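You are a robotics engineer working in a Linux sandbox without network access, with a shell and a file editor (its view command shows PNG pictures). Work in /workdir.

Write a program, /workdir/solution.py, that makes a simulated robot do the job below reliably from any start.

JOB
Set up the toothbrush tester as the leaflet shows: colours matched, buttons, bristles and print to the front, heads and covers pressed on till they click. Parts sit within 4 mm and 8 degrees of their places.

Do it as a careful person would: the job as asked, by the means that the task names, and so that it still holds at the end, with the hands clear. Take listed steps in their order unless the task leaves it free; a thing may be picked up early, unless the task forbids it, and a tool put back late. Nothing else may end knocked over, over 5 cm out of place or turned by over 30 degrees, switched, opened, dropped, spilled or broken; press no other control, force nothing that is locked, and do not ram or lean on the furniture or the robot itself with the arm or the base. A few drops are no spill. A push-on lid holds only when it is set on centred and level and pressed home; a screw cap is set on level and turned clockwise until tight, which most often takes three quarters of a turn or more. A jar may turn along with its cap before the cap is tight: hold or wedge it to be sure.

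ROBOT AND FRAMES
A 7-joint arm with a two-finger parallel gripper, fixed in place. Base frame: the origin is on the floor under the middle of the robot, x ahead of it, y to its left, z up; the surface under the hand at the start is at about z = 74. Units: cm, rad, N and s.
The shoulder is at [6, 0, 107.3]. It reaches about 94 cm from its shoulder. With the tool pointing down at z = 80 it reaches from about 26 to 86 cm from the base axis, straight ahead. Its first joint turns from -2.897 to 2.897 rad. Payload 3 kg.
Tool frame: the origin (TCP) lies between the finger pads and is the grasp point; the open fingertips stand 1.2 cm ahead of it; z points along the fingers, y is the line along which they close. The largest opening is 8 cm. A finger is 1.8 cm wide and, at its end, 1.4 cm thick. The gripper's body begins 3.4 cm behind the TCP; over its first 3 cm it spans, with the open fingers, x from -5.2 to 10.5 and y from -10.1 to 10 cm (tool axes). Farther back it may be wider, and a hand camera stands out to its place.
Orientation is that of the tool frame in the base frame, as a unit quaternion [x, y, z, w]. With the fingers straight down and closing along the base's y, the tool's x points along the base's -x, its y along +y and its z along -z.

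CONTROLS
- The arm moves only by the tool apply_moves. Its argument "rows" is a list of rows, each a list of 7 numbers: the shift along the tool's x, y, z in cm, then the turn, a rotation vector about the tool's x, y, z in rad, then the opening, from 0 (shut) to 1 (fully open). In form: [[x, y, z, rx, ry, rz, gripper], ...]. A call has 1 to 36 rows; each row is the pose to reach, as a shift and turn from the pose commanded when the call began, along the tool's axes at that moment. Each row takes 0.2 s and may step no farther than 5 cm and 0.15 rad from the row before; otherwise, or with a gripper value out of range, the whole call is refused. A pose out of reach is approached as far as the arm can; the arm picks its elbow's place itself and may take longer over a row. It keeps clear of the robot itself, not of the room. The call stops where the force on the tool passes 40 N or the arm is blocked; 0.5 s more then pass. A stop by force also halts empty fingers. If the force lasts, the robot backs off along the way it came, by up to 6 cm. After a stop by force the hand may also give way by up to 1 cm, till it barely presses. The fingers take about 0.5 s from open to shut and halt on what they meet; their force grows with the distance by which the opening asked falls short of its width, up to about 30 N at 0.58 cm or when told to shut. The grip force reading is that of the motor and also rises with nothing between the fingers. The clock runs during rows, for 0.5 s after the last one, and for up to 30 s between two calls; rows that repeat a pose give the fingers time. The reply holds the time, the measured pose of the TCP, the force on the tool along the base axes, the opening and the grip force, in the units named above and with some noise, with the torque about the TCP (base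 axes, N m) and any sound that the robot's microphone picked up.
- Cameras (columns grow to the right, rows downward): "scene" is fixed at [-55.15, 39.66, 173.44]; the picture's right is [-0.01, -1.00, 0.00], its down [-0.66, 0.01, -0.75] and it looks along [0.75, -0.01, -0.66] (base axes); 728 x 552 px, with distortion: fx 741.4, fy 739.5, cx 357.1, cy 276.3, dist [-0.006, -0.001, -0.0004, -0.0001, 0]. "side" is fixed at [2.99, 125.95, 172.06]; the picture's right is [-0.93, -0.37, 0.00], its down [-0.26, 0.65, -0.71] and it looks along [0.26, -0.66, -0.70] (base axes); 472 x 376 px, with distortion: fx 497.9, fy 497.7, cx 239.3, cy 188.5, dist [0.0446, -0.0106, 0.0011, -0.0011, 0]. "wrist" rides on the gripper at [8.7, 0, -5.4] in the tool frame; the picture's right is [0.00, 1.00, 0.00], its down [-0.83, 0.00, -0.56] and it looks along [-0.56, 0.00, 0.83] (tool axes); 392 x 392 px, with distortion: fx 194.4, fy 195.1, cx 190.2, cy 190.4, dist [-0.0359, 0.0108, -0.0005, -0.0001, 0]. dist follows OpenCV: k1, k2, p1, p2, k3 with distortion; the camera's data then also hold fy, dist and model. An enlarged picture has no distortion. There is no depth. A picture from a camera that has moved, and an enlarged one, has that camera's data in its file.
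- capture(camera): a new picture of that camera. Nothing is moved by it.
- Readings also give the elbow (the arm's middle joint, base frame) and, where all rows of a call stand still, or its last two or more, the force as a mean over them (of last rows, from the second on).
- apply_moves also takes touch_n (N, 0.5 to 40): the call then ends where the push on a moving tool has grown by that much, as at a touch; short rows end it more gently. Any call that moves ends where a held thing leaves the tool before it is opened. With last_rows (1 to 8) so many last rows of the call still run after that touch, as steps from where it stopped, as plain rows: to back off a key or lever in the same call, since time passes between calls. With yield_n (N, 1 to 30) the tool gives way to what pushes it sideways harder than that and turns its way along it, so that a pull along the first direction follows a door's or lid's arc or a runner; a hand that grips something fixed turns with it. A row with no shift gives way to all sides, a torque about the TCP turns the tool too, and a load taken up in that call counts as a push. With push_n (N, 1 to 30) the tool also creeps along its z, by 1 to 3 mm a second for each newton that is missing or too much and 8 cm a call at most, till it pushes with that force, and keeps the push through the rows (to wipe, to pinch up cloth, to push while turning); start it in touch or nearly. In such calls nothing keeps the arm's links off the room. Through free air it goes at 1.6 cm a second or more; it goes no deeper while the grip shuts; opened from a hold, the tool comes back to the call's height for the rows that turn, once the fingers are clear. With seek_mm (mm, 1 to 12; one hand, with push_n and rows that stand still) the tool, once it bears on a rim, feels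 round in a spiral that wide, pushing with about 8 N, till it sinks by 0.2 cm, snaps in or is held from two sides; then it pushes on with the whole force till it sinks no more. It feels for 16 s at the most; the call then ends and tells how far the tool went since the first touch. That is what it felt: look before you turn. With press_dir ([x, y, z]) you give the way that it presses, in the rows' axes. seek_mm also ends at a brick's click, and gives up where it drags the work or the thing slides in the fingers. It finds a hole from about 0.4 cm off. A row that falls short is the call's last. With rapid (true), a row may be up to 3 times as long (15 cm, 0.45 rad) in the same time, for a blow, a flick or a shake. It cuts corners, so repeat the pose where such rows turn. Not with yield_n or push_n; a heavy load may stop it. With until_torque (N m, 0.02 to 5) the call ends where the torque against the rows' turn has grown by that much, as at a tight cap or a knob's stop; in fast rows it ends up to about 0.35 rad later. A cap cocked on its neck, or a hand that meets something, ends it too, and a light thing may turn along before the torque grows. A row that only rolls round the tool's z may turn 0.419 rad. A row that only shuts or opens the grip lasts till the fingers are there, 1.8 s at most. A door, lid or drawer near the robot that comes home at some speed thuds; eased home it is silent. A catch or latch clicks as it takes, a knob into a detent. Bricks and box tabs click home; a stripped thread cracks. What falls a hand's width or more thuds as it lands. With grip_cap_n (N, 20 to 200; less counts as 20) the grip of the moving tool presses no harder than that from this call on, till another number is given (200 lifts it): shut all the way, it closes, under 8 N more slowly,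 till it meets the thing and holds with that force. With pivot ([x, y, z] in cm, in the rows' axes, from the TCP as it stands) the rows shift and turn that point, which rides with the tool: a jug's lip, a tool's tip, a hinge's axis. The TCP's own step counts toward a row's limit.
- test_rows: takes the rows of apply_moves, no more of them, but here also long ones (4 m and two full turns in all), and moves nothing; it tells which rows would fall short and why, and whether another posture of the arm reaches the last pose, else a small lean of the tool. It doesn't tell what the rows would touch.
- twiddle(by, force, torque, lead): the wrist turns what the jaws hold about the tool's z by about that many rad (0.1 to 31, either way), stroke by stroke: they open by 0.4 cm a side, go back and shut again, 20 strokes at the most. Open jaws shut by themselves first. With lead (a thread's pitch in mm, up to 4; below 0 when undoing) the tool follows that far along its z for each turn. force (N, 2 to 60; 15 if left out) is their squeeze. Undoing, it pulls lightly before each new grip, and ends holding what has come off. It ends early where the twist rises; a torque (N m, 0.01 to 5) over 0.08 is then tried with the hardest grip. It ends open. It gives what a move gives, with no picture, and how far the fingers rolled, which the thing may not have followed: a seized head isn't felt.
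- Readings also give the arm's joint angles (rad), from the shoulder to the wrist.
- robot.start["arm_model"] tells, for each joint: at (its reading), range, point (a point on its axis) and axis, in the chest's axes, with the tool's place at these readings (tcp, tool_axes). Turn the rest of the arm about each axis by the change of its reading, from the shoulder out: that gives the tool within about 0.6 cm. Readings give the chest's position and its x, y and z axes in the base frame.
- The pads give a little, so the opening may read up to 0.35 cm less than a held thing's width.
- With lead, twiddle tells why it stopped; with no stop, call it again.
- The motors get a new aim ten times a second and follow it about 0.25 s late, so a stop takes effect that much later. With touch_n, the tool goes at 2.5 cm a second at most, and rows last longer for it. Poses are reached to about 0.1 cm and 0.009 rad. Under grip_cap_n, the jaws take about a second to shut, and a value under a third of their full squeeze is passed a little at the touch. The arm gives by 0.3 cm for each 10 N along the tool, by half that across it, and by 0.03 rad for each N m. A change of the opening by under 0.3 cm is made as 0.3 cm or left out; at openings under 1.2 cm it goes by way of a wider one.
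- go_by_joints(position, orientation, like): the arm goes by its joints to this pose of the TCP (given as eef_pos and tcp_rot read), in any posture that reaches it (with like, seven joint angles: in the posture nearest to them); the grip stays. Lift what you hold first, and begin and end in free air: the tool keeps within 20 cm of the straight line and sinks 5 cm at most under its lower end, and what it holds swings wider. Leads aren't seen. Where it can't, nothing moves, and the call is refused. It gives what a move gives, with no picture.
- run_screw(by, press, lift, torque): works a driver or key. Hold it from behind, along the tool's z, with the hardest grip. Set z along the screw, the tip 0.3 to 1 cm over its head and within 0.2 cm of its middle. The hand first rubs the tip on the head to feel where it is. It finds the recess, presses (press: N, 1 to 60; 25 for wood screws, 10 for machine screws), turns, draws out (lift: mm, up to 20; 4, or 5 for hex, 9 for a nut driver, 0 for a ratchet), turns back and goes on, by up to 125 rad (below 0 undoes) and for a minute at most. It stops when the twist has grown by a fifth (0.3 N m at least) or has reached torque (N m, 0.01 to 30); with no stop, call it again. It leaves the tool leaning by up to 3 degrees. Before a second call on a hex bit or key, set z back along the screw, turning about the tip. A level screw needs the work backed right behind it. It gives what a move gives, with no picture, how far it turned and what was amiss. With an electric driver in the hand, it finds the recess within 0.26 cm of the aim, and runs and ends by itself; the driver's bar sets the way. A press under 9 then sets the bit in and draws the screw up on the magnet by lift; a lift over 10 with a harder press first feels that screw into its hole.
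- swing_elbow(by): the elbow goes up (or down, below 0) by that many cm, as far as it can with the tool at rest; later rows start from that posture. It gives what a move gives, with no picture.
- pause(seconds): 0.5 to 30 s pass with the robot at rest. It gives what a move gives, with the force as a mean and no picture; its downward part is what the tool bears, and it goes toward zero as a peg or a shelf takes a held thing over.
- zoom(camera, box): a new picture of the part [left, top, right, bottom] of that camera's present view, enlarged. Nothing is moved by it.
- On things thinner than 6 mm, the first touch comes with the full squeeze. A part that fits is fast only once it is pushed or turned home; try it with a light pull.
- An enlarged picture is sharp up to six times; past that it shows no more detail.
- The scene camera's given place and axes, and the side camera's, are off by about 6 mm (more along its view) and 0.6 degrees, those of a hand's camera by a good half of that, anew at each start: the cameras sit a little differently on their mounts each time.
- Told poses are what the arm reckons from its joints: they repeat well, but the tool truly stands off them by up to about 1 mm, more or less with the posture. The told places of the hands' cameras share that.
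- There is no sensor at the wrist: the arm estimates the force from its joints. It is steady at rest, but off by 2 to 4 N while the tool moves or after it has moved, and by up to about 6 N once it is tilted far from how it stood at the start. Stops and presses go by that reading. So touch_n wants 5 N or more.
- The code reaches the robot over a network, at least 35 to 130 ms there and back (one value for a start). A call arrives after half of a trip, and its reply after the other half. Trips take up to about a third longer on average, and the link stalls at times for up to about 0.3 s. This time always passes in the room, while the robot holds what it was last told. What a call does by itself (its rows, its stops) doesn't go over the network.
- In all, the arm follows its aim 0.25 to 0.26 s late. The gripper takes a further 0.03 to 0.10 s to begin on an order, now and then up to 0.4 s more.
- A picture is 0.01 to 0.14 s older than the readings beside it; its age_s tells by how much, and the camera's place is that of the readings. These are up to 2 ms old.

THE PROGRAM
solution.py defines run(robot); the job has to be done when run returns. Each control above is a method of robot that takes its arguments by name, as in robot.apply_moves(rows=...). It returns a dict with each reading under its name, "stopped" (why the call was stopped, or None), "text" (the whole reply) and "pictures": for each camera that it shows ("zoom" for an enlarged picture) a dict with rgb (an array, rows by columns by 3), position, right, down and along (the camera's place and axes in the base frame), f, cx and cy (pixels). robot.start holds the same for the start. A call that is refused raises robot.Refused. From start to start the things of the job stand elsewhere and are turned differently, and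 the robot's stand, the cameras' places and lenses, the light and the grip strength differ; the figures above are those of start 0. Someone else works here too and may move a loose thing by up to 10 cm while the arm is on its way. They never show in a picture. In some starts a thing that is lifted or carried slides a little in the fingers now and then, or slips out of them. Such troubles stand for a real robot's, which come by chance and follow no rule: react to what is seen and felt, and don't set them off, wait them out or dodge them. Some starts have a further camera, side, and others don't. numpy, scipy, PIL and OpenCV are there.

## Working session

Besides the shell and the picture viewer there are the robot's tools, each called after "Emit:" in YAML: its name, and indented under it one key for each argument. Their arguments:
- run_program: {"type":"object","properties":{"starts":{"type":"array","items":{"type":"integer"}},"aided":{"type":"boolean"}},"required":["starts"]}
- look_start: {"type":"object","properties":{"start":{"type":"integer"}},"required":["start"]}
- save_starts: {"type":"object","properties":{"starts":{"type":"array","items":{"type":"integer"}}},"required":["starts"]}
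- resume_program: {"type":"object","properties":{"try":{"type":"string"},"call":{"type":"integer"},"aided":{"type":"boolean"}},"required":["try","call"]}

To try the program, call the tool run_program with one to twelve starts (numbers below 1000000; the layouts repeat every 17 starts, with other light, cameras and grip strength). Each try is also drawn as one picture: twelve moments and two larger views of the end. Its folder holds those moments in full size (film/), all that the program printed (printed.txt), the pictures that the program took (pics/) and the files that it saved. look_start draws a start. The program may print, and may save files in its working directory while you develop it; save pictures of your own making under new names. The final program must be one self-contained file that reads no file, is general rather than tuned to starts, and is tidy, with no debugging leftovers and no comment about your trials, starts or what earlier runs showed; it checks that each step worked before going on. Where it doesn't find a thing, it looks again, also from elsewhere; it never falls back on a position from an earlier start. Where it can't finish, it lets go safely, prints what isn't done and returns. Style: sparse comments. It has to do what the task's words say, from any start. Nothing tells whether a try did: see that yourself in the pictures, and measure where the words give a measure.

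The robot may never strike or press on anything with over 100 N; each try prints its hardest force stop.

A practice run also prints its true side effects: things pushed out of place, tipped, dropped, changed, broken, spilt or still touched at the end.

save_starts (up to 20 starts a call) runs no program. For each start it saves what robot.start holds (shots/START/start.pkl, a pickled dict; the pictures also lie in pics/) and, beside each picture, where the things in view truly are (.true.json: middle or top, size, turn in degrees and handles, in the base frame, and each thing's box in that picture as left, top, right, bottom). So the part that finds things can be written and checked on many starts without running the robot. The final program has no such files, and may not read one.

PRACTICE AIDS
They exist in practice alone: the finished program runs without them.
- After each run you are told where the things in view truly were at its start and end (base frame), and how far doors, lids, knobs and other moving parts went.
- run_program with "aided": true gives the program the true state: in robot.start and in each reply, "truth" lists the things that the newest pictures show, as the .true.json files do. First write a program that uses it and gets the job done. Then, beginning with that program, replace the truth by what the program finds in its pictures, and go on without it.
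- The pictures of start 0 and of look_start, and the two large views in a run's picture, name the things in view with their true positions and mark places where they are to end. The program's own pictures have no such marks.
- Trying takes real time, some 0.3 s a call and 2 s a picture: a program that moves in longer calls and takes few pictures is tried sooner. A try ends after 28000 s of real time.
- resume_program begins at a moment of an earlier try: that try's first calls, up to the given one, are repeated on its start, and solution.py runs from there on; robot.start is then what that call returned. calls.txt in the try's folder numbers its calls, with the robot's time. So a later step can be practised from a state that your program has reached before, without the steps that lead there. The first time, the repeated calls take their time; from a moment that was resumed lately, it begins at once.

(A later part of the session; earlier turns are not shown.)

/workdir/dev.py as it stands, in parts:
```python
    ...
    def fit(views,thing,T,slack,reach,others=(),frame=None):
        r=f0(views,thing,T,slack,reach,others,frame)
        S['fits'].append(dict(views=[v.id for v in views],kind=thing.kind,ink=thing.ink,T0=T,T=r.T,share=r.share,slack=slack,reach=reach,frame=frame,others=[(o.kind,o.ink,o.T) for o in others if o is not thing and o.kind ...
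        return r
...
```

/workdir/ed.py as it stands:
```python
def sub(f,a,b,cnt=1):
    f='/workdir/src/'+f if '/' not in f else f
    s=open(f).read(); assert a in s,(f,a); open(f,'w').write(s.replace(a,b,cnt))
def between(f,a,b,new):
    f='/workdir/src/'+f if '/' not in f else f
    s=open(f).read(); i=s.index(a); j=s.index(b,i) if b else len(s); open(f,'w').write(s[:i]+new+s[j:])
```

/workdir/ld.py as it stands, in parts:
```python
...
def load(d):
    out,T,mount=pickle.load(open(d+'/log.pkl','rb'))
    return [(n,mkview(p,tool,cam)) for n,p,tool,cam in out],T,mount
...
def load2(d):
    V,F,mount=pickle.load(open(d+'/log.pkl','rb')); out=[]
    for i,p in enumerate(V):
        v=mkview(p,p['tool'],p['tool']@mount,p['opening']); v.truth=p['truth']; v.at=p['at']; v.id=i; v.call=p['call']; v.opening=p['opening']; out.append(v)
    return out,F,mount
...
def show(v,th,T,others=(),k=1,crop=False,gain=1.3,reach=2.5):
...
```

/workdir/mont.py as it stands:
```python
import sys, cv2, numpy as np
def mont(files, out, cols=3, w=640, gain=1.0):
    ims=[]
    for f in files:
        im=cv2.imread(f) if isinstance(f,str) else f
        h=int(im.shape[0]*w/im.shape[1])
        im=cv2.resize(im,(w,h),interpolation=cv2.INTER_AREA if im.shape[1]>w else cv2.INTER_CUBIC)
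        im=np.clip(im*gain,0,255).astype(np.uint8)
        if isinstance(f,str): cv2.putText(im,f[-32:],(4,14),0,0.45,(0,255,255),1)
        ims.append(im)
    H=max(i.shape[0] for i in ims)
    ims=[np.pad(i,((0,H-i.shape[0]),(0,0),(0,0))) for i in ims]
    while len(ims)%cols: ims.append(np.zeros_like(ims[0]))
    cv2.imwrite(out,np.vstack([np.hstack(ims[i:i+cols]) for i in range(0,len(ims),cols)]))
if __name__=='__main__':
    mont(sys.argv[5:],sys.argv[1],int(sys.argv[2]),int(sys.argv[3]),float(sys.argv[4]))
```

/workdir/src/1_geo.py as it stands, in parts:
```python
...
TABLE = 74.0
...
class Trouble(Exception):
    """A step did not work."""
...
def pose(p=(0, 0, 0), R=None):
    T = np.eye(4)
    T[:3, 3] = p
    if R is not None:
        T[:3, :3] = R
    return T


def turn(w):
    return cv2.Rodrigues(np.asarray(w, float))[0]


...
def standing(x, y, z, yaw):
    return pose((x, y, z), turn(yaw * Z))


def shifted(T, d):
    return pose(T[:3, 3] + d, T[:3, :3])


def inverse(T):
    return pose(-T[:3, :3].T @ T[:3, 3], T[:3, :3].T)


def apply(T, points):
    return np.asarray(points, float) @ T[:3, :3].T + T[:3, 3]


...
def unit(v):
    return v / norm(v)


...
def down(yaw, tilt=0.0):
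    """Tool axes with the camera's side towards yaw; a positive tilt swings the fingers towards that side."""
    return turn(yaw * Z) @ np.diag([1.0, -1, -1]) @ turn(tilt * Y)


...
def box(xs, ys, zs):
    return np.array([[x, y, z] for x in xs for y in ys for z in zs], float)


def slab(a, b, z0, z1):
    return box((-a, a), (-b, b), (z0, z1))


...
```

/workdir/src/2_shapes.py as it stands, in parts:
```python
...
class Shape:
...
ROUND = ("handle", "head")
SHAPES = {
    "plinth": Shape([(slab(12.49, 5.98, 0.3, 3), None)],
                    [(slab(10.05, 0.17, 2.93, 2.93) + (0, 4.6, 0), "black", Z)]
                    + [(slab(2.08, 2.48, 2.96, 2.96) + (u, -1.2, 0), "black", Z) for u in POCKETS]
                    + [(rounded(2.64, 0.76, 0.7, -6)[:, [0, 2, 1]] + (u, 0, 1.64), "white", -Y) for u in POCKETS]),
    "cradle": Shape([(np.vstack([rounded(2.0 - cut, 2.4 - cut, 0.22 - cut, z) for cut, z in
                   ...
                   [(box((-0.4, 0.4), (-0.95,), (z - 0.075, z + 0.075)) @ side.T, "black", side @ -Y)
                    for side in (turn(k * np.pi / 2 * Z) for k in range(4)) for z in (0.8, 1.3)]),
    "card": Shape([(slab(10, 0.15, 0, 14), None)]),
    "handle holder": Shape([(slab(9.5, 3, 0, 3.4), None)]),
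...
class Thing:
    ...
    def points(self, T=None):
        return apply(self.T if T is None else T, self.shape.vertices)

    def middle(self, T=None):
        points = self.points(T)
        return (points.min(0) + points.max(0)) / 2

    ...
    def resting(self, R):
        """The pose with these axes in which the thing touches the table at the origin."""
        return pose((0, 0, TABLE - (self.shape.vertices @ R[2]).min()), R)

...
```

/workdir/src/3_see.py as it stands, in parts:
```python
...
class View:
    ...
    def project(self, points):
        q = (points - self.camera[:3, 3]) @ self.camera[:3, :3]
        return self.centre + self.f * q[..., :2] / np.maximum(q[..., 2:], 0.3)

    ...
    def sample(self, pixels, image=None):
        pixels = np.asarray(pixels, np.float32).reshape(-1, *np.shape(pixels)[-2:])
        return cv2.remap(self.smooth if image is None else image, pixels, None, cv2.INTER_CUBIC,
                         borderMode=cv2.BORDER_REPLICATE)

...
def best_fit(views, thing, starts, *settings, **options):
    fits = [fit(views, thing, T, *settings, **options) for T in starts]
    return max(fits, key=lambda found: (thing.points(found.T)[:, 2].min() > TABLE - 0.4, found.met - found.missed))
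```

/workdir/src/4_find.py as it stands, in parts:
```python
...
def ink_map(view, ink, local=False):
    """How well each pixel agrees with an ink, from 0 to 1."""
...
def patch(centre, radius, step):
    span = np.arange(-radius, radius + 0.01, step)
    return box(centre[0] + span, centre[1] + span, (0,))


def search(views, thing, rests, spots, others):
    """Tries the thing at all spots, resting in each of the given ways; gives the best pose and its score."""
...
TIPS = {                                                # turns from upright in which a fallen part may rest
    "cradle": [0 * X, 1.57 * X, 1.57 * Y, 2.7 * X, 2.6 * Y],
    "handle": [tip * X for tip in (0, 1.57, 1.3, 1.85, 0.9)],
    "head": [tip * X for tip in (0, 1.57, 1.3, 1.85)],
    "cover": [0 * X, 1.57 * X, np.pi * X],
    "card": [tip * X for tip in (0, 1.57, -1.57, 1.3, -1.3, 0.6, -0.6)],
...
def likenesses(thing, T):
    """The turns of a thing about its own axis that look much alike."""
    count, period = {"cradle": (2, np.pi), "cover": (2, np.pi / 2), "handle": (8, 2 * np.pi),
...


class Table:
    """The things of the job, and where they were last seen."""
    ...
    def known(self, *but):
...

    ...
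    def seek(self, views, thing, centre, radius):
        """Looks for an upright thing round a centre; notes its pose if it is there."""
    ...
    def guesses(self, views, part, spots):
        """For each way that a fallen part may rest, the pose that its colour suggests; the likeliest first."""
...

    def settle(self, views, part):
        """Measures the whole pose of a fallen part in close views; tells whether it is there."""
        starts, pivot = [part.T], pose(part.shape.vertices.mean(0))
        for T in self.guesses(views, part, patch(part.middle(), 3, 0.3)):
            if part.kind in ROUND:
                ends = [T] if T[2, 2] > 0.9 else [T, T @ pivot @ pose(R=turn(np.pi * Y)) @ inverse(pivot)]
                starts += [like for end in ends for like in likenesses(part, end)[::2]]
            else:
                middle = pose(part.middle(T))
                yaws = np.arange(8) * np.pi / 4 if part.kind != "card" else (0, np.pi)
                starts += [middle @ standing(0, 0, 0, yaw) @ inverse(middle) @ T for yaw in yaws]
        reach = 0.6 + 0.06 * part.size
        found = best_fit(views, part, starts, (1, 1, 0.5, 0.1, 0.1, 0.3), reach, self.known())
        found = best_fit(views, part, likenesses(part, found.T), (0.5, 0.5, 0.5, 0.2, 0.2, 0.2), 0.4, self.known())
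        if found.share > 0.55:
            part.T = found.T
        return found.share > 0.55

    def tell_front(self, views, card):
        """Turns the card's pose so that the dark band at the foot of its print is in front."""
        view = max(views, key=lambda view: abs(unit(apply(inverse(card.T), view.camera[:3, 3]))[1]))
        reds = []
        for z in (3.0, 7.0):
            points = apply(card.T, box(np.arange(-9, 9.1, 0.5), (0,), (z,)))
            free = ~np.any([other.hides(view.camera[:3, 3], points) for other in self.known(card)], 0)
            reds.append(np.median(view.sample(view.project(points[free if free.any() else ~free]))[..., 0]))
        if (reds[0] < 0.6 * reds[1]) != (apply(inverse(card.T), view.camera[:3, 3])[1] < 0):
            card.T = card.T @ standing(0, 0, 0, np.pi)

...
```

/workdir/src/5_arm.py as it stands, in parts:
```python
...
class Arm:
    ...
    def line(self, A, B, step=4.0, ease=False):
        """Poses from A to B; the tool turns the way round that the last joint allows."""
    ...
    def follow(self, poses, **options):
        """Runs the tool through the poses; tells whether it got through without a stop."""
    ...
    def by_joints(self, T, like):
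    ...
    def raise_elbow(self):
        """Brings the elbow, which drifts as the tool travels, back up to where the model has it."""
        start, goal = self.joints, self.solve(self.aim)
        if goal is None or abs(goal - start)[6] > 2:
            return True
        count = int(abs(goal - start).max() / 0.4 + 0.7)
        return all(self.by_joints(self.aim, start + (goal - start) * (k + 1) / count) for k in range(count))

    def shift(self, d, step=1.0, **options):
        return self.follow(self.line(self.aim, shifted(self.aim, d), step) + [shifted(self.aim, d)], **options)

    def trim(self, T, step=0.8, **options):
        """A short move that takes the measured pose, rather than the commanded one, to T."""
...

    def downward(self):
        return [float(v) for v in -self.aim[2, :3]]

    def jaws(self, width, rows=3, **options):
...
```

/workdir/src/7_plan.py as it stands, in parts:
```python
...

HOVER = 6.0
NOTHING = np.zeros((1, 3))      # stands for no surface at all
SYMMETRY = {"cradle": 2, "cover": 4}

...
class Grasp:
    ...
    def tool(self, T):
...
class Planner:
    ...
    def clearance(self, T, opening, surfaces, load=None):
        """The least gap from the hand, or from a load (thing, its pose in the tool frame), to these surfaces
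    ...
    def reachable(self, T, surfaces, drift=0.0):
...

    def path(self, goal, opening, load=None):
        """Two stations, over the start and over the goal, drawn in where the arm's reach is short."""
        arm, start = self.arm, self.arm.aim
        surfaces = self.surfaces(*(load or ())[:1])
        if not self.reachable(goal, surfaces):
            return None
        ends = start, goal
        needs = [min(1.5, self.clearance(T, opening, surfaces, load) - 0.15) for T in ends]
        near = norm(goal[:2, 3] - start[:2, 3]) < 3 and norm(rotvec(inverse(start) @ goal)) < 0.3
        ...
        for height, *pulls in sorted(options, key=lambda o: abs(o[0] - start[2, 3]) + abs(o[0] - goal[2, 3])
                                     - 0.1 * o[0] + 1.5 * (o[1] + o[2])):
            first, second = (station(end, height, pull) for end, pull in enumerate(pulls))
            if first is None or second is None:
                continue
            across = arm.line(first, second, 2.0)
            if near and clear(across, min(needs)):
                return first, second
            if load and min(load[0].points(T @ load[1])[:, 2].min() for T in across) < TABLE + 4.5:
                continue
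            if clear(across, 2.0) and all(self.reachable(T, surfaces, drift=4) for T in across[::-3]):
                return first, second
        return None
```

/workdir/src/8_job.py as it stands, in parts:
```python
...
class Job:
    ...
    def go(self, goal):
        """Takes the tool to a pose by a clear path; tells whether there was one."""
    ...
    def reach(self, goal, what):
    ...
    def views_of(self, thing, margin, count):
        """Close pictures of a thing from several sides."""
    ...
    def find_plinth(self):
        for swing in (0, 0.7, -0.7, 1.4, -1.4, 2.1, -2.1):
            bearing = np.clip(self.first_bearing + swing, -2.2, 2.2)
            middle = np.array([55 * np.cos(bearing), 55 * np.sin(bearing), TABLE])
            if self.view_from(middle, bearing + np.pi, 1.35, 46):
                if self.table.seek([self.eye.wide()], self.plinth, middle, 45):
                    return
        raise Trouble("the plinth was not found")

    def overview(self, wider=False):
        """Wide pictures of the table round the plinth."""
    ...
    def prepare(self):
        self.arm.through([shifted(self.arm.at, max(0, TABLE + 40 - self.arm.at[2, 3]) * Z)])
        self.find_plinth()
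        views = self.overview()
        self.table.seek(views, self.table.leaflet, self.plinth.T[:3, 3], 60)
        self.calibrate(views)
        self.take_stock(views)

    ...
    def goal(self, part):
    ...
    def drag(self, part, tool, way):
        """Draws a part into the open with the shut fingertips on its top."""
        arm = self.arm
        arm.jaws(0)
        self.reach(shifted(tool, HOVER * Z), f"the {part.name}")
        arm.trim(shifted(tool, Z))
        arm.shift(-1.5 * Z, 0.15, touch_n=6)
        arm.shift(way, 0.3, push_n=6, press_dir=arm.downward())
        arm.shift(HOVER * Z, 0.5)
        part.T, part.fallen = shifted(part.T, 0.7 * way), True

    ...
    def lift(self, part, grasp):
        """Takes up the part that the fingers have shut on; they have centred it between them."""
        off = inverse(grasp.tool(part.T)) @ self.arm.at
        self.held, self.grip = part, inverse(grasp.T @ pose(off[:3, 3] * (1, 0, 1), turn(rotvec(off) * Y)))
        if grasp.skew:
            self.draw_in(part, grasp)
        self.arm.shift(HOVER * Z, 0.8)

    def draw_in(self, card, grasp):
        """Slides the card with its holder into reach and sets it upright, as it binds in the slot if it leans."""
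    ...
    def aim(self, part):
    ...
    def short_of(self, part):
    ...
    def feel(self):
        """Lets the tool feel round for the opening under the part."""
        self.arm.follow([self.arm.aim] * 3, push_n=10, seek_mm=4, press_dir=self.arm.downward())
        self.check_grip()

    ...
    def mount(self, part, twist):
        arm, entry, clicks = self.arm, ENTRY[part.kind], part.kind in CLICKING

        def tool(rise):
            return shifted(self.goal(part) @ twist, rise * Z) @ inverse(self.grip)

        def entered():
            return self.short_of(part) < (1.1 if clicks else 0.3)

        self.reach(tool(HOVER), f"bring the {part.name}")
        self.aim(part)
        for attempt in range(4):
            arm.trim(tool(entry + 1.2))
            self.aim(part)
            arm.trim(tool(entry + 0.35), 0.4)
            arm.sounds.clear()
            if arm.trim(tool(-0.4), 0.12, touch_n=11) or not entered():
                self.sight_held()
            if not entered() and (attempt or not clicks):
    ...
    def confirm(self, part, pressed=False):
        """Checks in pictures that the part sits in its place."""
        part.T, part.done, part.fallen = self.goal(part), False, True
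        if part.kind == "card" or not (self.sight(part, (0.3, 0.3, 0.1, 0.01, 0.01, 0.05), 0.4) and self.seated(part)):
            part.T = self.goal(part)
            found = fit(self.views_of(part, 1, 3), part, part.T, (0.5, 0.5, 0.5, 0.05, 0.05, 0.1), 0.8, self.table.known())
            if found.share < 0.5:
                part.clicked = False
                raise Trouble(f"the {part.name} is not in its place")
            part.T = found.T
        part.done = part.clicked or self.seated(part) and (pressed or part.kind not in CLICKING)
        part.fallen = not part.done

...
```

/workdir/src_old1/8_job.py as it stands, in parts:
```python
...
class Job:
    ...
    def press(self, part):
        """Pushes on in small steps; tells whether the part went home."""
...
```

View /workdir/v/a.png

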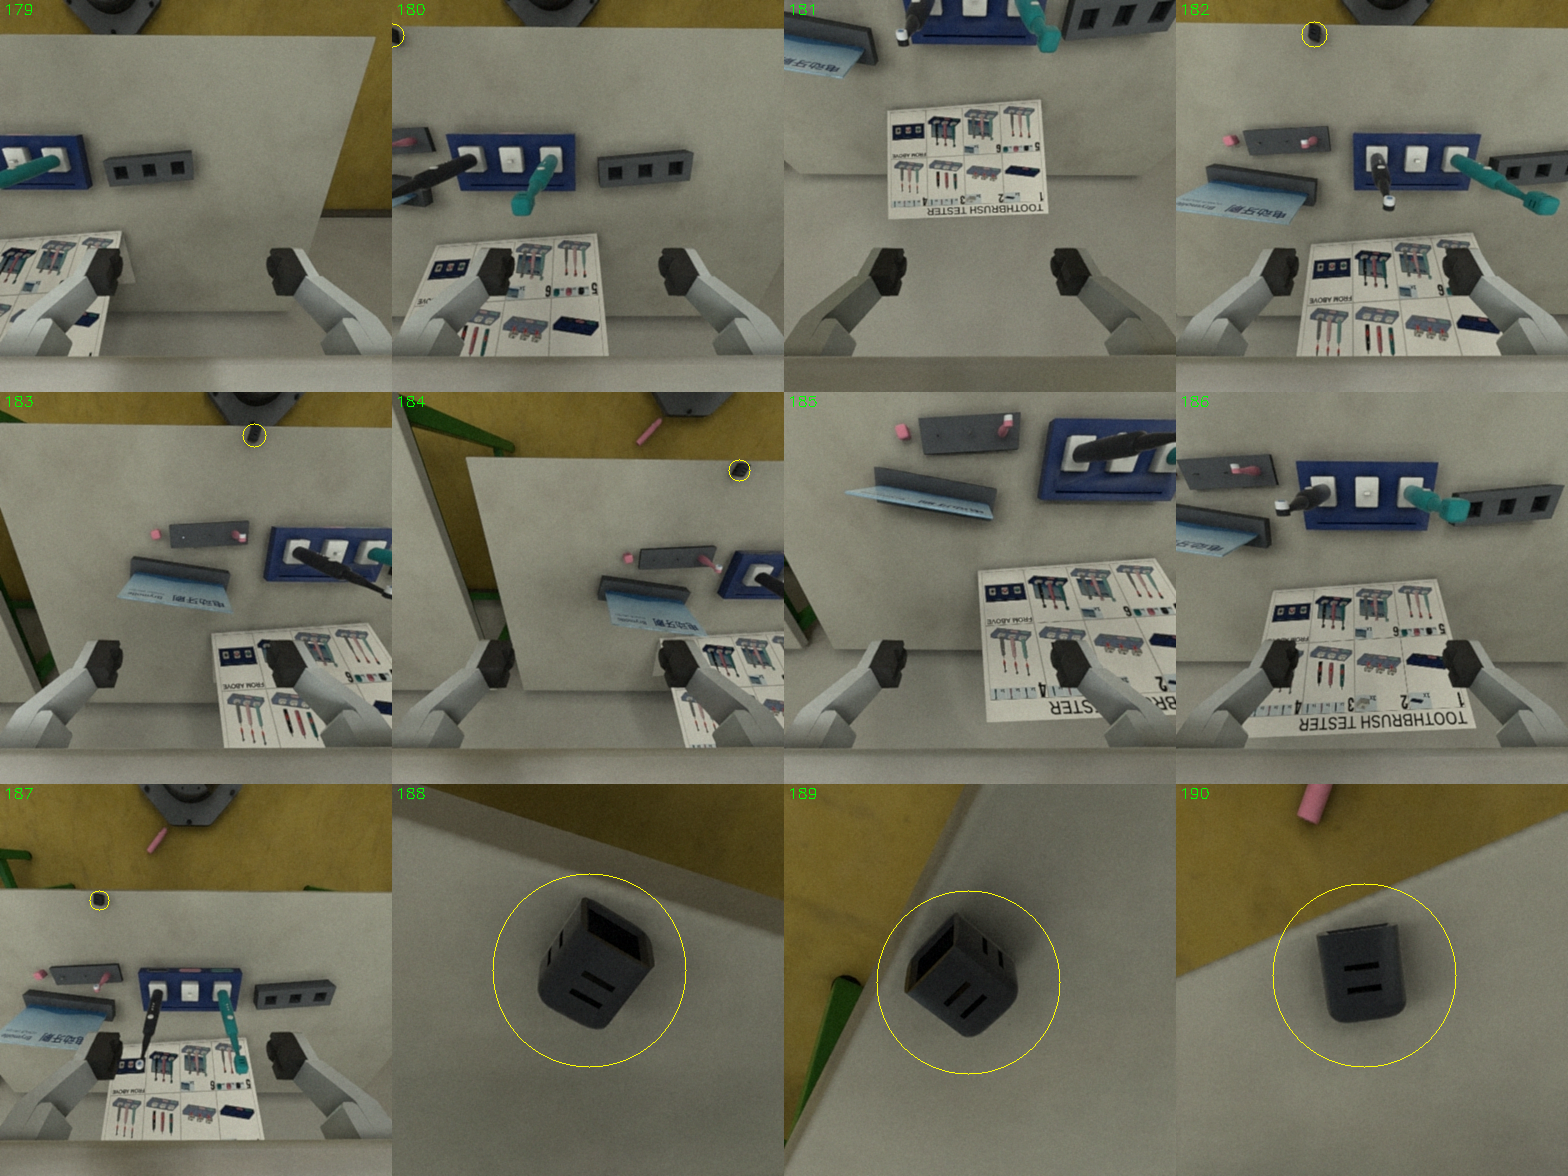

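```bash
cd /workdir; cat > t.py <<'E'
from ld import *
V,F,m=load2('runs/022_start185')
fs=[f for f in F if f['views']==[188,189,190]]
for f in fs: print(f['T0'][:3,3],f['T0'][:3,2],'->',f['T'][:3,3],f['T'][:3,2],round(f['share'],2))
views=[V[i] for i in (188,189,190)]
th=Thing('cover','black',fs[0]['T0']); t=Table()
g=t.guesses(views,th,patch(th.middle(),3,0.3)); print([(x[:3,3],x[:3,2]) for x in g])
for tip in TIPS['cover']:
    rests=[th.resting(turn(yaw*Z)@turn(tip)) for yaw in np.arange(24)*np.pi/12]
    T,s=search(views,th,rests,patch(th.middle(),3,.3),[]); print(s,None if T is None else th.middle(T))
best=max(fs,key=lambda f:f['share'])
cv2.imwrite('v/a.png',np.vstack([np.hstack([show(v,th,best['T']) for v in views]),np.hstack([cv2.cvtColor((ink_map(v,'black')*255).astype(np.uint8),cv2.COLOR_GRAY2BGR) for v in views])]))
E
python t.py
```

```text
[44.041 19.064 74.95 ] [ 0.866 -0.5    0.001] -> [43.968 18.951 74.888] [ 0.734 -0.679  0.003] 0.45
[44.041 19.064 74.95 ] [ 0.866 -0.5    0.001] -> [43.977 19.01  74.906] [ 0.796 -0.603 -0.045] 0.45
[44.604 20.229 74.95 ] [ 0.259 -0.966  0.001] -> [44.434 19.901 74.598] [ 0.199 -0.974  0.111] 0.37
[43.98  19.784 74.95 ] [ 0.866 -0.5    0.001] -> [43.896 19.21  74.449] [ 0.939 -0.343  0.035] 0.41
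[43.855 19.028 74.95 ] [0.966 0.259 0.001] -> [43.729 18.782 75.143] [ 0.965  0.193 -0.176] 0.39
[44.301 18.404 74.95 ] [0.5   0.866 0.001] -> [44.619 18.007 74.642] [ 0.232  0.968 -0.1  ] 0.36
[45.057 18.279 74.95 ] [-0.259  0.966  0.001] -> [44.644 17.99  74.984] [-0.034  0.996 -0.079] 0.36
[45.68  18.725 74.95 ] [-0.866  0.5    0.001] -> [45.605 18.538 74.78 ] [-0.928  0.37   0.032] 0.39
[45.806 19.481 74.95 ] [-0.966 -0.259  0.001] -> [45.71  18.883 75.022] [-0.973 -0.102  0.205] 0.37
[45.36  20.104 74.95 ] [-0.5   -0.866  0.001] -> [45.267 19.931 74.692] [-0.237 -0.97   0.051] 0.35
[44.976 19.015 74.   ] [0. 0. 1.] -> [44.96  18.781 73.99 ] [-0.011 -0.023  1.   ] 0.38
[44.976 19.015 74.   ] [0. 0. 1.] -> [45.241 18.647 73.779] [-0.044  0.052  0.998] 0.41
[44.976 19.015 74.   ] [0. 0. 1.] -> [44.96  18.781 73.99 ] [-0.011 -0.023  1.   ] 0.38
[44.976 19.015 74.   ] [0. 0. 1.] -> [45.241 18.647 73.779] [-0.044  0.052  0.998] 0.41
[44.976 19.015 74.   ] [0. 0. 1.] -> [44.96  18.781 73.99 ] [-0.011 -0.023  1.   ] 0.38
[44.976 19.015 74.   ] [0. 0. 1.] -> [45.241 18.647 73.779] [-0.044  0.052  0.998] 0.41
[44.976 19.015 74.   ] [0. 0. 1.] -> [44.96  18.781 73.99 ] [-0.011 -0.023  1.   ] 0.38
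[44.976 19.015 74.   ] [0. 0. 1.] -> [45.241 18.647 73.779] [-0.044  0.052  0.998] 0.41
[44.976 19.015 76.1  ] [ 0. -0. -1.] -> [44.928 18.958 76.332] [ 0.05  -0.097 -0.994] 0.39
[44.976 19.015 76.1  ] [ 0. -0. -1.] -> [45.291 19.    75.981] [-0.015 -0.168 -0.986] 0.28
[44.976 19.015 76.1  ] [ 0. -0. -1.] -> [44.928 18.958 76.332] [ 0.05  -0.097 -0.994] 0.39
[44.976 19.015 76.1  ] [ 0.  0. -1.] -> [45.291 19.    75.981] [-0.015 -0.168 -0.986] 0.28
[44.976 19.015 76.1  ] [ 0.  0. -1.] -> [44.928 18.958 76.332] [ 0.05  -0.097 -0.994] 0.39
[44.976 19.015 76.1  ] [-0.  0. -1.] -> [45.291 19.    75.981] [-0.015 -0.168 -0.986] 0.28
[44.976 19.015 76.1  ] [-0.  0. -1.] -> [44.928 18.958 76.332] [ 0.05  -0.097 -0.994] 0.39
[44.976 19.015 76.1  ] [-0. -0. -1.] -> [45.291 19.    75.981] [-0.015 -0.168 -0.986] 0.28
[43.977 19.01  74.906] [ 0.796 -0.603 -0.045] -> [44.007 19.015 74.872] [ 0.681 -0.732 -0.022] 0.5
[43.977 19.01  74.906] [ 0.796 -0.603 -0.045] -> [43.993 19.026 75.048] [ 0.697 -0.716 -0.047] 0.41
[(array([44.604, 20.229, 74.95 ]), array([ 0.259, -0.966,  0.001])), (array([44.976, 19.015, 74.   ]), array([0., 0., 1.])), (array([44.976, 19.015, 76.1  ]), array([ 0., -0., -1.]))]
0.97526914 [44.976 19.015 75.05 ]
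0.98351955 [44.83  19.254 74.951]
0.97526914 [44.976 19.015 75.05 ]
```

View /workdir/v/a.png

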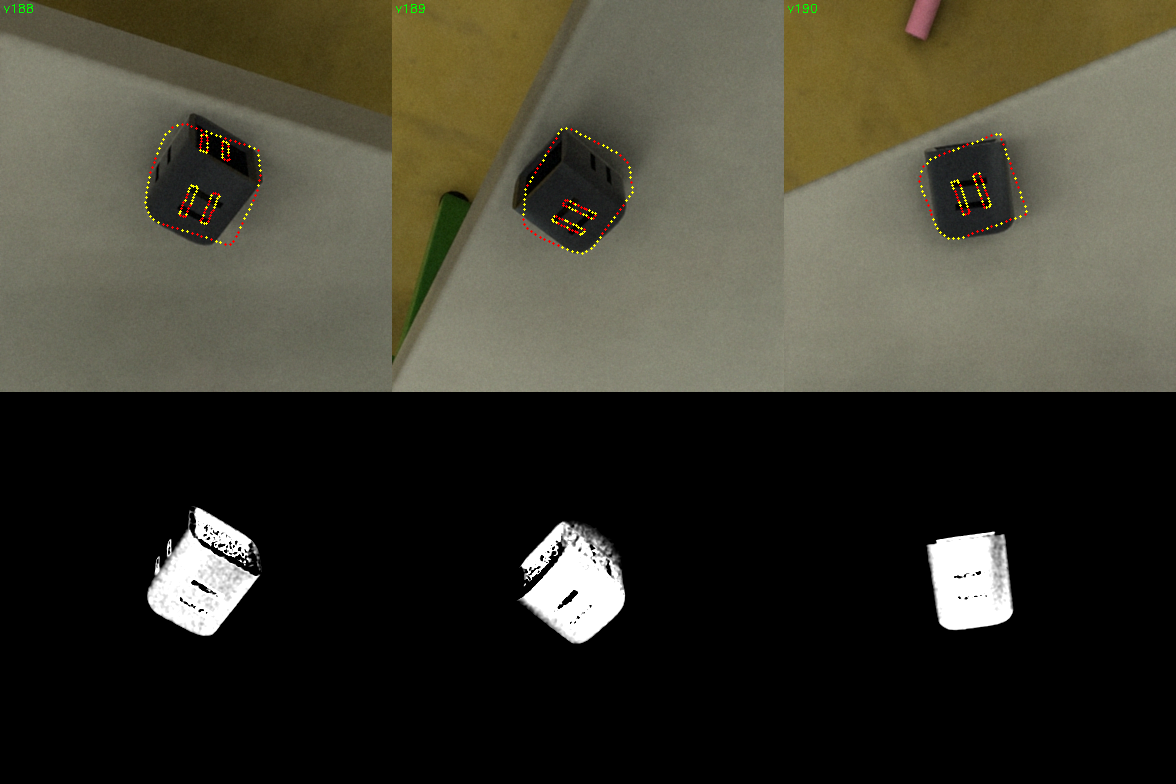

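```bash
cd /workdir; cat > t2.py <<'E'
from ed import *
between('4_find.py','    def settle(self','    def tell_front','''    def settle(self, views, part):
        """Measures the whole pose of a fallen part in close views; tells whether it is there."""
        starts, pivot = [part.T], pose(part.shape.vertices.mean(0))
        for T in self.guesses(views, part, patch(part.middle(), 3, 0.3)):
            if part.kind in ROUND:
                ends = [T] if T[2, 2] > 0.9 else [T, T @ pivot @ pose(R=turn(np.pi * Y)) @ inverse(pivot)]
                starts += [like for end in ends for like in likenesses(part, end)[::2]]
            else:
                middle = pose(part.middle(T))
                yaws = np.arange(12) * np.pi / 6 if part.kind != "card" else (0, np.pi)
                starts += [middle @ standing(0, 0, 0, yaw) @ inverse(middle) @ T for yaw in yaws]
        settings = (1, 1, 0.5, 0.1, 0.1, 0.3), 0.6 + 0.06 * part.size, self.known()
        found = best_fit(views, part, starts, *settings)
        if found.share < 0.9:
            centred = [shifted(T, (part.middle(found.T) - part.middle(T)) * (1, 1, 0)) for T in starts]
            found = best_fit(views, part, [found.T] + centred, *settings)
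        found = best_fit(views, part, likenesses(part, found.T), (0.5, 0.5, 0.5, 0.2, 0.2, 0.2), 0.4, self.known())
        if found.share > 0.55:
            part.T = found.T
        return found.share > 0.55

''')
sub('5_arm.py','''        return all(self.by_joints(self.aim, start + (goal - start) * (k + 1) / count) for k in range(count))
''','''        try:
            return all(self.by_joints(self.aim, start + (goal - start) * (k + 1) / count) for k in range(count))
        except self.robot.Refused:
            return True
''')
sub('8_job.py','''        for swing in (0, 0.7, -0.7, 1.4, -1.4, 2.1, -2.1):
            bearing = np.clip(self.first_bearing + swing, -2.2, 2.2)
''','''        for swing in (0.3, 1.0, -0.4, 1.7, -1.1, 2.4):
            bearing = np.clip(self.first_bearing - swing * np.copysign(1, self.first_bearing), -2.2, 2.2)
''')
sub('8_job.py','''        views = self.overview()
        self.table.seek(views, self.table.leaflet''','''        views = self.overview()
        if not self.table.seek(views, self.plinth, self.plinth.T[:3, 3], 20):
            raise Trouble("the plinth was lost from sight")
        self.table.seek(views, self.table.leaflet''')
sub('8_job.py','''            part.T = self.goal(part)
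            found = fit(self.views_of(part, 1, 3), part, part.T, (0.5, 0.5, 0.5, 0.05, 0.05, 0.1), 0.8, self.table.known())
''','''            part.T = self.goal(part)
            starts = [part.T @ pose(rise * Z, turn(lean * X)) for rise in (0, 0.7) for lean in (0, -0.04, 0.04)]
            found = best_fit(self.views_of(part, 1, 3), part, starts, (0.5, 0.5, 0.3, 0.05, 0.05, 0.1), 0.7,
                             self.table.known())
''')
E
python t2.py; cat > t.py <<'E'
from ld import *
import time
V,F,m=load2('runs/022_start185')
fs=[f for f in F if f['views']==[188,189,190]]
views=[V[i] for i in (188,189,190)]
th=Thing('cover','black',fs[0]['T0']); t=Table(); t0=time.time()
print(t.settle(views,th),th.middle(),th.T[:3,2],time.time()-t0, fit(views,th,th.T,[1e-3]*6,.1).share)
ims=[show(v,th,th.T,crop=True,gain=2.5) for v in views]
# unwarp the open end
out=[]
for v in views[:2]:
    g=np.stack(np.meshgrid(np.linspace(-1.4,1.4,392),np.linspace(-1.4,1.4,392)),-1); p=apply(th.T,np.dstack([g,0*g[...,0]]).reshape(-1,3))
    out.append(np.clip(v.sample(v.project(p).reshape(392,392,2))[...,::-1]*4,0,255).astype(np.uint8))
V,F,m=load2('runs/022_start175'); f=max([f for f in F if f['views']==[91,92,93]],key=lambda f:f['share']); th=Thing('cover','teal',f['T'])
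v=max([V[i] for i in (91,92,93)],key=lambda v:-unit(apply(inverse(th.T),v.camera[:3,3]))[2])
p=apply(th.T,np.dstack([g,0*g[...,0]]).reshape(-1,3)); out.append(np.clip(v.sample(v.project(p).reshape(392,392,2))[...,::-1]*2,0,255).astype(np.uint8))
cv2.imwrite('v/a.png',np.vstack([np.hstack(ims),np.hstack(out)]))
E
python t.py
```

```text
True [44.662 18.163 74.887] [ 0.864  0.504 -0.007] 3.9128224849700928 0.8762886597938144
```

View /workdir/v/a.png

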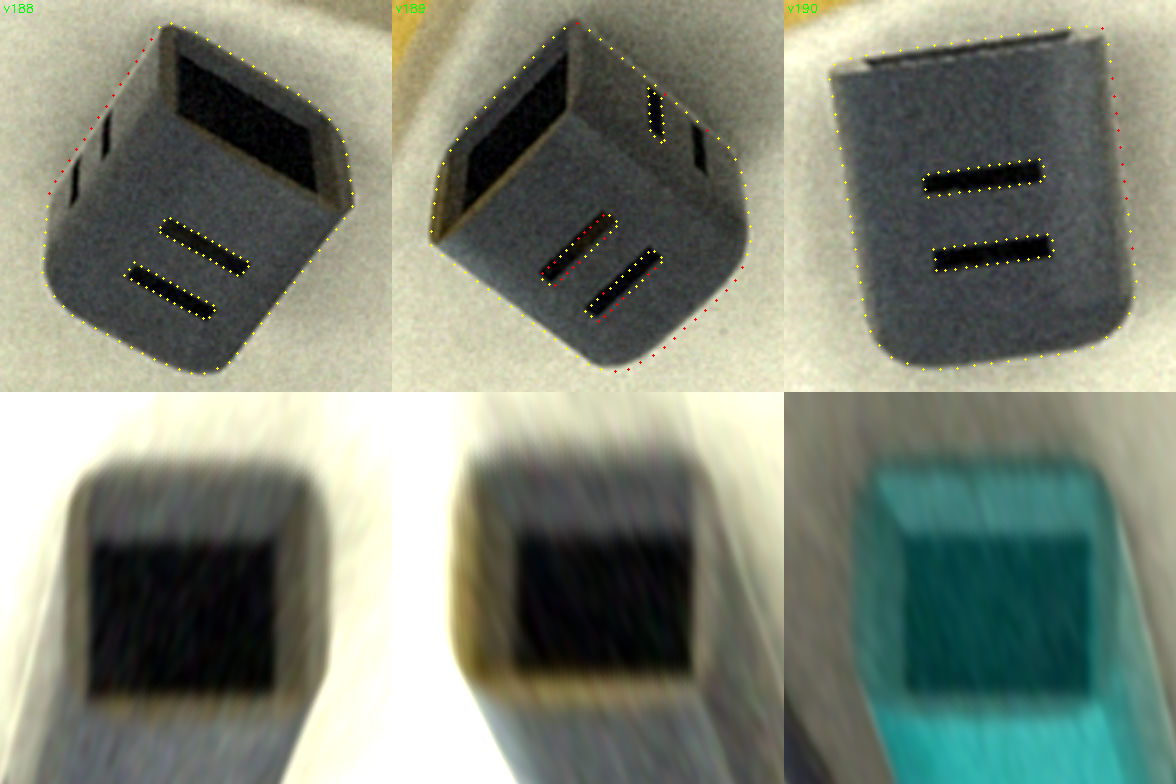

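```bash
cd /workdir; cat > t2.py <<'E'
from ed import *
sub('2_shapes.py','''                    for side in (turn(k * np.pi / 2 * Z) for k in range(4)) for z in (0.8, 1.3)]),''','''                    for side in (turn(k * np.pi / 2 * Z) for k in range(4)) for z in (0.8, 1.3)]
                   + [(slab(0.665, 0.665, 0.2, 0.2), "black", -Z)]),''')
sub('7_plan.py','''HOVER = 6.0
''','''HOVER = 6.0
LOW = 4.7                       # a load is carried at least this high over the table
''')
sub('7_plan.py','''.min() for T in across) < TABLE + 4.5:''','''.min() for T in across) < TABLE + LOW - 0.2:''')
sub('7_plan.py','''    def path(self, goal''','''    def low_road(self, goal, opening, load):
        """Two low stations on a line before the plinth; from the second, the load can rise to the goal."""
        arm, axes = self.arm, self.table.plinth.T[:3, :3]
        surfaces, fall = self.surfaces(load[0]), load[0].points(goal @ load[1])[:, 2].min() - TABLE - LOW
        for distance in range(8, 17):
            top = shifted(goal, -distance * axes[:, 1])
            foot = shifted(top, -fall * Z)
            corner = shifted(foot, (arm.aim - foot)[:3, 3] @ axes[:, 0] * axes[:, 0])
            poses = [corner] + arm.line(corner, foot, 2.0) + arm.line(foot, top, 2.0)
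            if (all(self.clearance(T, opening, surfaces, load) > 2.05 for T in poses)
                    and all(self.reachable(T, surfaces, drift=4) for T in poses[::-3])):
                return corner, foot
        return ()

    def path(self, goal''')
sub('8_job.py','''        self.reach(tool(HOVER), f"bring the {part.name}")
''','''        # Friction alone holds a cover, and it bounces far from a height, so it stays low as long as it can.
        if part.kind == "cover" and self.short_of(part) < -10:
            for station in self.planner.low_road(tool(HOVER), arm.opening, (part, self.grip)):
                self.go(station)
        self.reach(tool(HOVER), f"bring the {part.name}")
''')
sub('8_job.py','''        self.arm.shift(HOVER * Z, 0.8)

    def draw_in''','''        self.arm.shift((2.5 if part.kind in SYMMETRY else HOVER) * Z, 0.8)

    def draw_in''')
sub('8_job.py','''        arm.trim(shifted(tool, Z))
        arm.shift(-1.5 * Z, 0.15, touch_n=6)
        arm.shift(way, 0.3, push_n=6, press_dir=arm.downward())
''','''        arm.trim(shifted(tool, 0.6 * Z))
        arm.trim(shifted(tool, -0.1 * Z), 0.15)
        arm.press(arm.line(arm.aim, shifted(arm.aim, way), 0.3), push_n=8)
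''')
sub('8_job.py','''        self.arm.follow([self.arm.aim] * 3, push_n=10, seek_mm=4, press_dir=self.arm.downward())
''','''        self.arm.press([self.arm.aim] * 3, push_n=10, seek_mm=4)
''')
sub('5_arm.py','''    def downward(self):
        return [float(v) for v in -self.aim[2, :3]]
''','''    def press(self, poses, **options):
        """Runs the tool through the poses while it finds its own height by pressing down."""
        self.follow(poses, press_dir=[float(v) for v in -self.aim[2, :3]], **options)
        self.aim = pose(self.at[:3, 3], self.aim[:3, :3])
''')
E
python t2.py; grep -h -A1 "push_n" runs/02[12]*/out.txt | cut -c1-260 | head -20; grep -h -A6 "^DRAG" runs/02[12]*/out.txt | cut -c1-220 | head -50; grep -c . runs/022_start175/calls.txt
```

```text
DRAG black cover call 327 t 535.0
   [332] {'touch_n': 6} z 77.32 F [0.2, 0.6, 1.8] op 0.0 in row 9: TOUCH 
   !! black head cover [52.4, 22.3, 75.1] -22.0 -> [49.4, 19.3, 75.1] -22.0 tilt 0
  examined err [-0.   -0.07  0.02] yaw -0.7 tilt 0.5/0 up [0.01 0.01 1.  ] share 0.79 v102
  sight black cover True err [-0.06 -0.06  0.02] yaw -0.6 tilt 0.5/0 share 0.90 v103
  grasp [-0.    0.    1.61] yaw -90 lean 0.00 opening 1.9 share 0.97 v103
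  held True op 1.9 slip [-0.43  0.06 -0.  ] [0.16 0.88 0.38] err [-0.06 -0.06  0.  ] yaw 1.2 tilt 0.7/1 share 1.00 v104
--
DRAG teal cover call 304 t 465.4
   [309] {'touch_n': 6} z 77.96 F [0.3, 0.9, -1.2] op 0.0 in row 5: TOUCH 
  !! fell short 312 [-0.15 -0.02 -2.03] [-0.  0.  0.] q [ 0.64  0.08  0.08  2.49  0.09  0.51 -0.75] model [ 0.72  0.03  0.    2.48  0.09  0.57 -0.75] 0.508, -0.75]
elbow: [14.2, 7.01, 138.11]
joints allow a turn about the tool's z of: [2.793, -2.793]
chest position: [-0.0, 0.0, 107.31]
chest axes: [[1.0, 0.0, 0.0], [0.0, 1.0, 0.0], [0.0, 0.0, 1.0]]
--
DRAG teal cover call 339 t 533.4
   [344] {'touch_n': 6} z 77.72 F [0.3, 2.6, -1.2] op 0.0 in row 7: TOUCH 
  !! fell short 347 [-0.24  0.11 -2.51] [ 0.  0. -0.] q [ 0.35  0.11  0.36  2.48  0.04  0.5  -0.71] model [ 0.72  0.04  0.    2.47  0.09  0.57 -0.75] 501, -0.712]
elbow: [15.42, 6.51, 137.92]
joints allow a turn about the tool's z of: [2.793, -2.967]
chest position: [-0.0, 0.0, 107.31]
chest axes: [[1.0, 0.0, 0.0], [0.0, 1.0, 0.0], [0.0, 0.0, 1.0]]
657
```

```bash
cd /workdir; cat > t.py <<'E'
from ld import *
V,F,m=load2('runs/022_start175'); f=max([f for f in F if f['views']==[91,92,93]],key=lambda f:f['share']); th=Thing('cover','teal',f['T'])
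P=[T for k,i,T in f['others'] if k=='plinth'][0]; I=inverse(P)
print('cover mid',apply(I,th.middle()),'axis',I[:3,:3]@th.T[:3,2],'vmax',apply(I,th.points())[:,1].max())
for n,q,p,r in pickle.load(open('runs/022_start175/q.pkl','rb')):
    if 306<n<312 or 342<n<347:
        T=I@pose(p,Rotation.from_quat(r).as_matrix()); tips=apply(T,box((-.9,.9),(-1.4,1.4),(1.2,)))
        print(n,T[:3,3],'z',T[:3,2],'y',T[:3,1],'tips v max',tips[:,1].max(),'z',tips[:,2])
cv2.imwrite('v/a.png',np.hstack([show(V[i],th,th.T) for i in (91,92,93)]))
E
python t.py
```

```text
cover mid [ 5.036 -7.728  1.   ] axis [-0.932  0.363  0.001] vmax -6.595864856928323
307 [ 5.09  -7.244  9.303] z [ 0.009  0.249 -0.969] y [-1.     0.027 -0.003] tips v max -6.03619427235131 z [8.369 8.361 7.921 7.913]
308 [ 5.09  -7.202  4.283] z [ 0.002  0.245 -0.969] y [-1.     0.029  0.005] tips v max -5.994627807065513 z [3.333 3.348 2.892 2.907]
309 [ 5.076 -7.188  3.973] z [ 0.     0.246 -0.969] y [-1.     0.029  0.007] tips v max -5.980102691616613 z [3.022 3.042 2.579 2.599]
310 [  5.115 -11.727   1.963] z [ 0.002  0.245 -0.969] y [-1.     0.027  0.005] tips v max -10.522676963620722 z [1.014 1.028 0.572 0.586]
311 [  5.123 -11.706   7.983] z [ 0.002  0.245 -0.969] y [-1.     0.027  0.005] tips v max -10.501445692090424 z [7.034 7.048 6.592 6.606]
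343 [ 5.281 -7.336  4.383] z [ 0.016  0.481 -0.877] y [-0.999  0.032 -0.   ] tips v max -5.925008758625712 z [3.764 3.764 2.898 2.898]
344 [ 5.288 -7.3    3.733] z [ 0.016  0.481 -0.877] y [-0.999  0.032 -0.   ] tips v max -5.889635489042131 z [3.114 3.114 2.248 2.248]
345 [  5.37  -11.642   1.513] z [ 0.017  0.488 -0.873] y [-0.999  0.032 -0.001] tips v max -10.226556694923932 z [0.908 0.904 0.028 0.025]
346 [  5.356 -11.84    7.193] z [ 0.016  0.481 -0.877] y [-0.999  0.032 -0.   ] tips v max -10.429101741396142 z [6.574 6.574 5.708 5.708]
```

View /workdir/v/a.png

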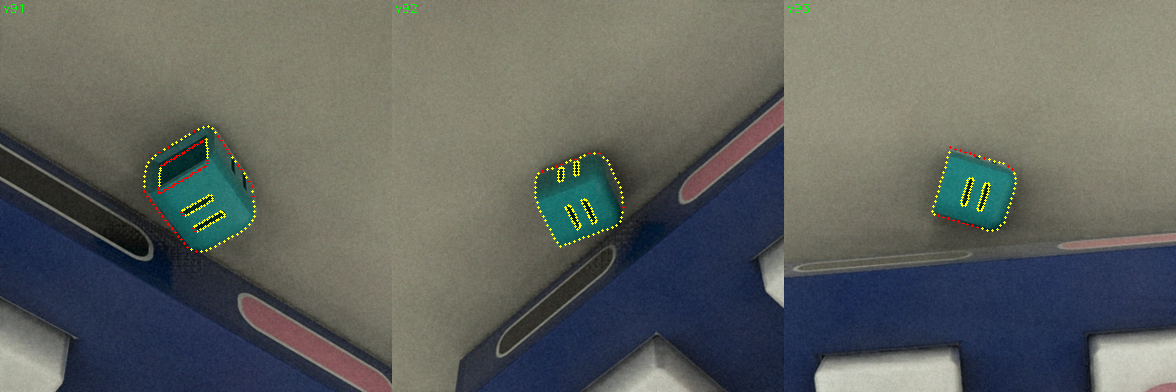

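```bash
cd /workdir; cat > t.py <<'E'
from ld import *
S=[]
V,F,m=load2('runs/022_start175'); f=max([f for f in F if f['views']==[91,92,93]],key=lambda f:f['share']); S.append(([V[i] for i in (91,92,93)],'teal',f['T']))
V,F,m=load2('runs/022_start185'); vs=[V[i] for i in (188,189,190)]; th=Thing('cover','black',[f for f in F if f['views']==[188,189,190]][0]['T0']); Table().settle(vs,th); S.append((vs,'black',th.T))
f=max([f for f in F if f['views']==[222,223,224]],key=lambda f:f['share']); S.append(([V[i] for i in (222,223,224)],'black',f['T']))
V,F,m=load2('runs/022_start170'); f=max([f for f in F if f['views']==[116,117,118]],key=lambda f:f['share']); S.append(([V[i] for i in (116,117,118)],'teal',f['T']))
c=SHAPES['cover']
for h in (.63,.665,.7):
  for d in (.05,.1,.15,.2,.3):
    sh=Shape(c.solids,list(c.marks[:-1])+[(slab(h,h,d,d),'black',-Z)])
    print(h,d,[(lambda r:(r.met,r.missed))(fit(vs,Thing('cover',ink,T,shape=sh),T,[.1]*3+[.03]*3,.1)) for vs,ink,T in S])
E
python t.py
```

```text
0.63 0.05 [(298, 93), (357, 86), (361, 37), (366, 23)]
0.63 0.1 [(316, 75), (410, 47), (361, 37), (366, 23)]
0.63 0.15 [(301, 90), (350, 93), (361, 37), (366, 23)]
0.63 0.2 [(284, 107), (352, 89), (361, 37), (366, 23)]
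0.63 0.3 [(294, 97), (380, 77), (361, 37), (366, 23)]
0.665 0.05 [(295, 99), (347, 84), (361, 37), (366, 23)]
0.665 0.1 [(348, 46), (380, 80), (361, 37), (366, 23)]
0.665 0.15 [(325, 69), (390, 56), (361, 37), (366, 23)]
0.665 0.2 [(286, 108), (375, 84), (361, 37), (366, 23)]
0.665 0.3 [(289, 105), (363, 82), (361, 37), (366, 23)]
0.7 0.05 [(295, 101), (367, 81), (361, 37), (366, 23)]
0.7 0.1 [(327, 69), (355, 79), (361, 37), (366, 23)]
0.7 0.15 [(305, 92), (396, 53), (361, 37), (366, 23)]
0.7 0.2 [(288, 109), (373, 90), (361, 37), (366, 23)]
0.7 0.3 [(290, 107), (361, 87), (361, 37), (366, 23)]
```

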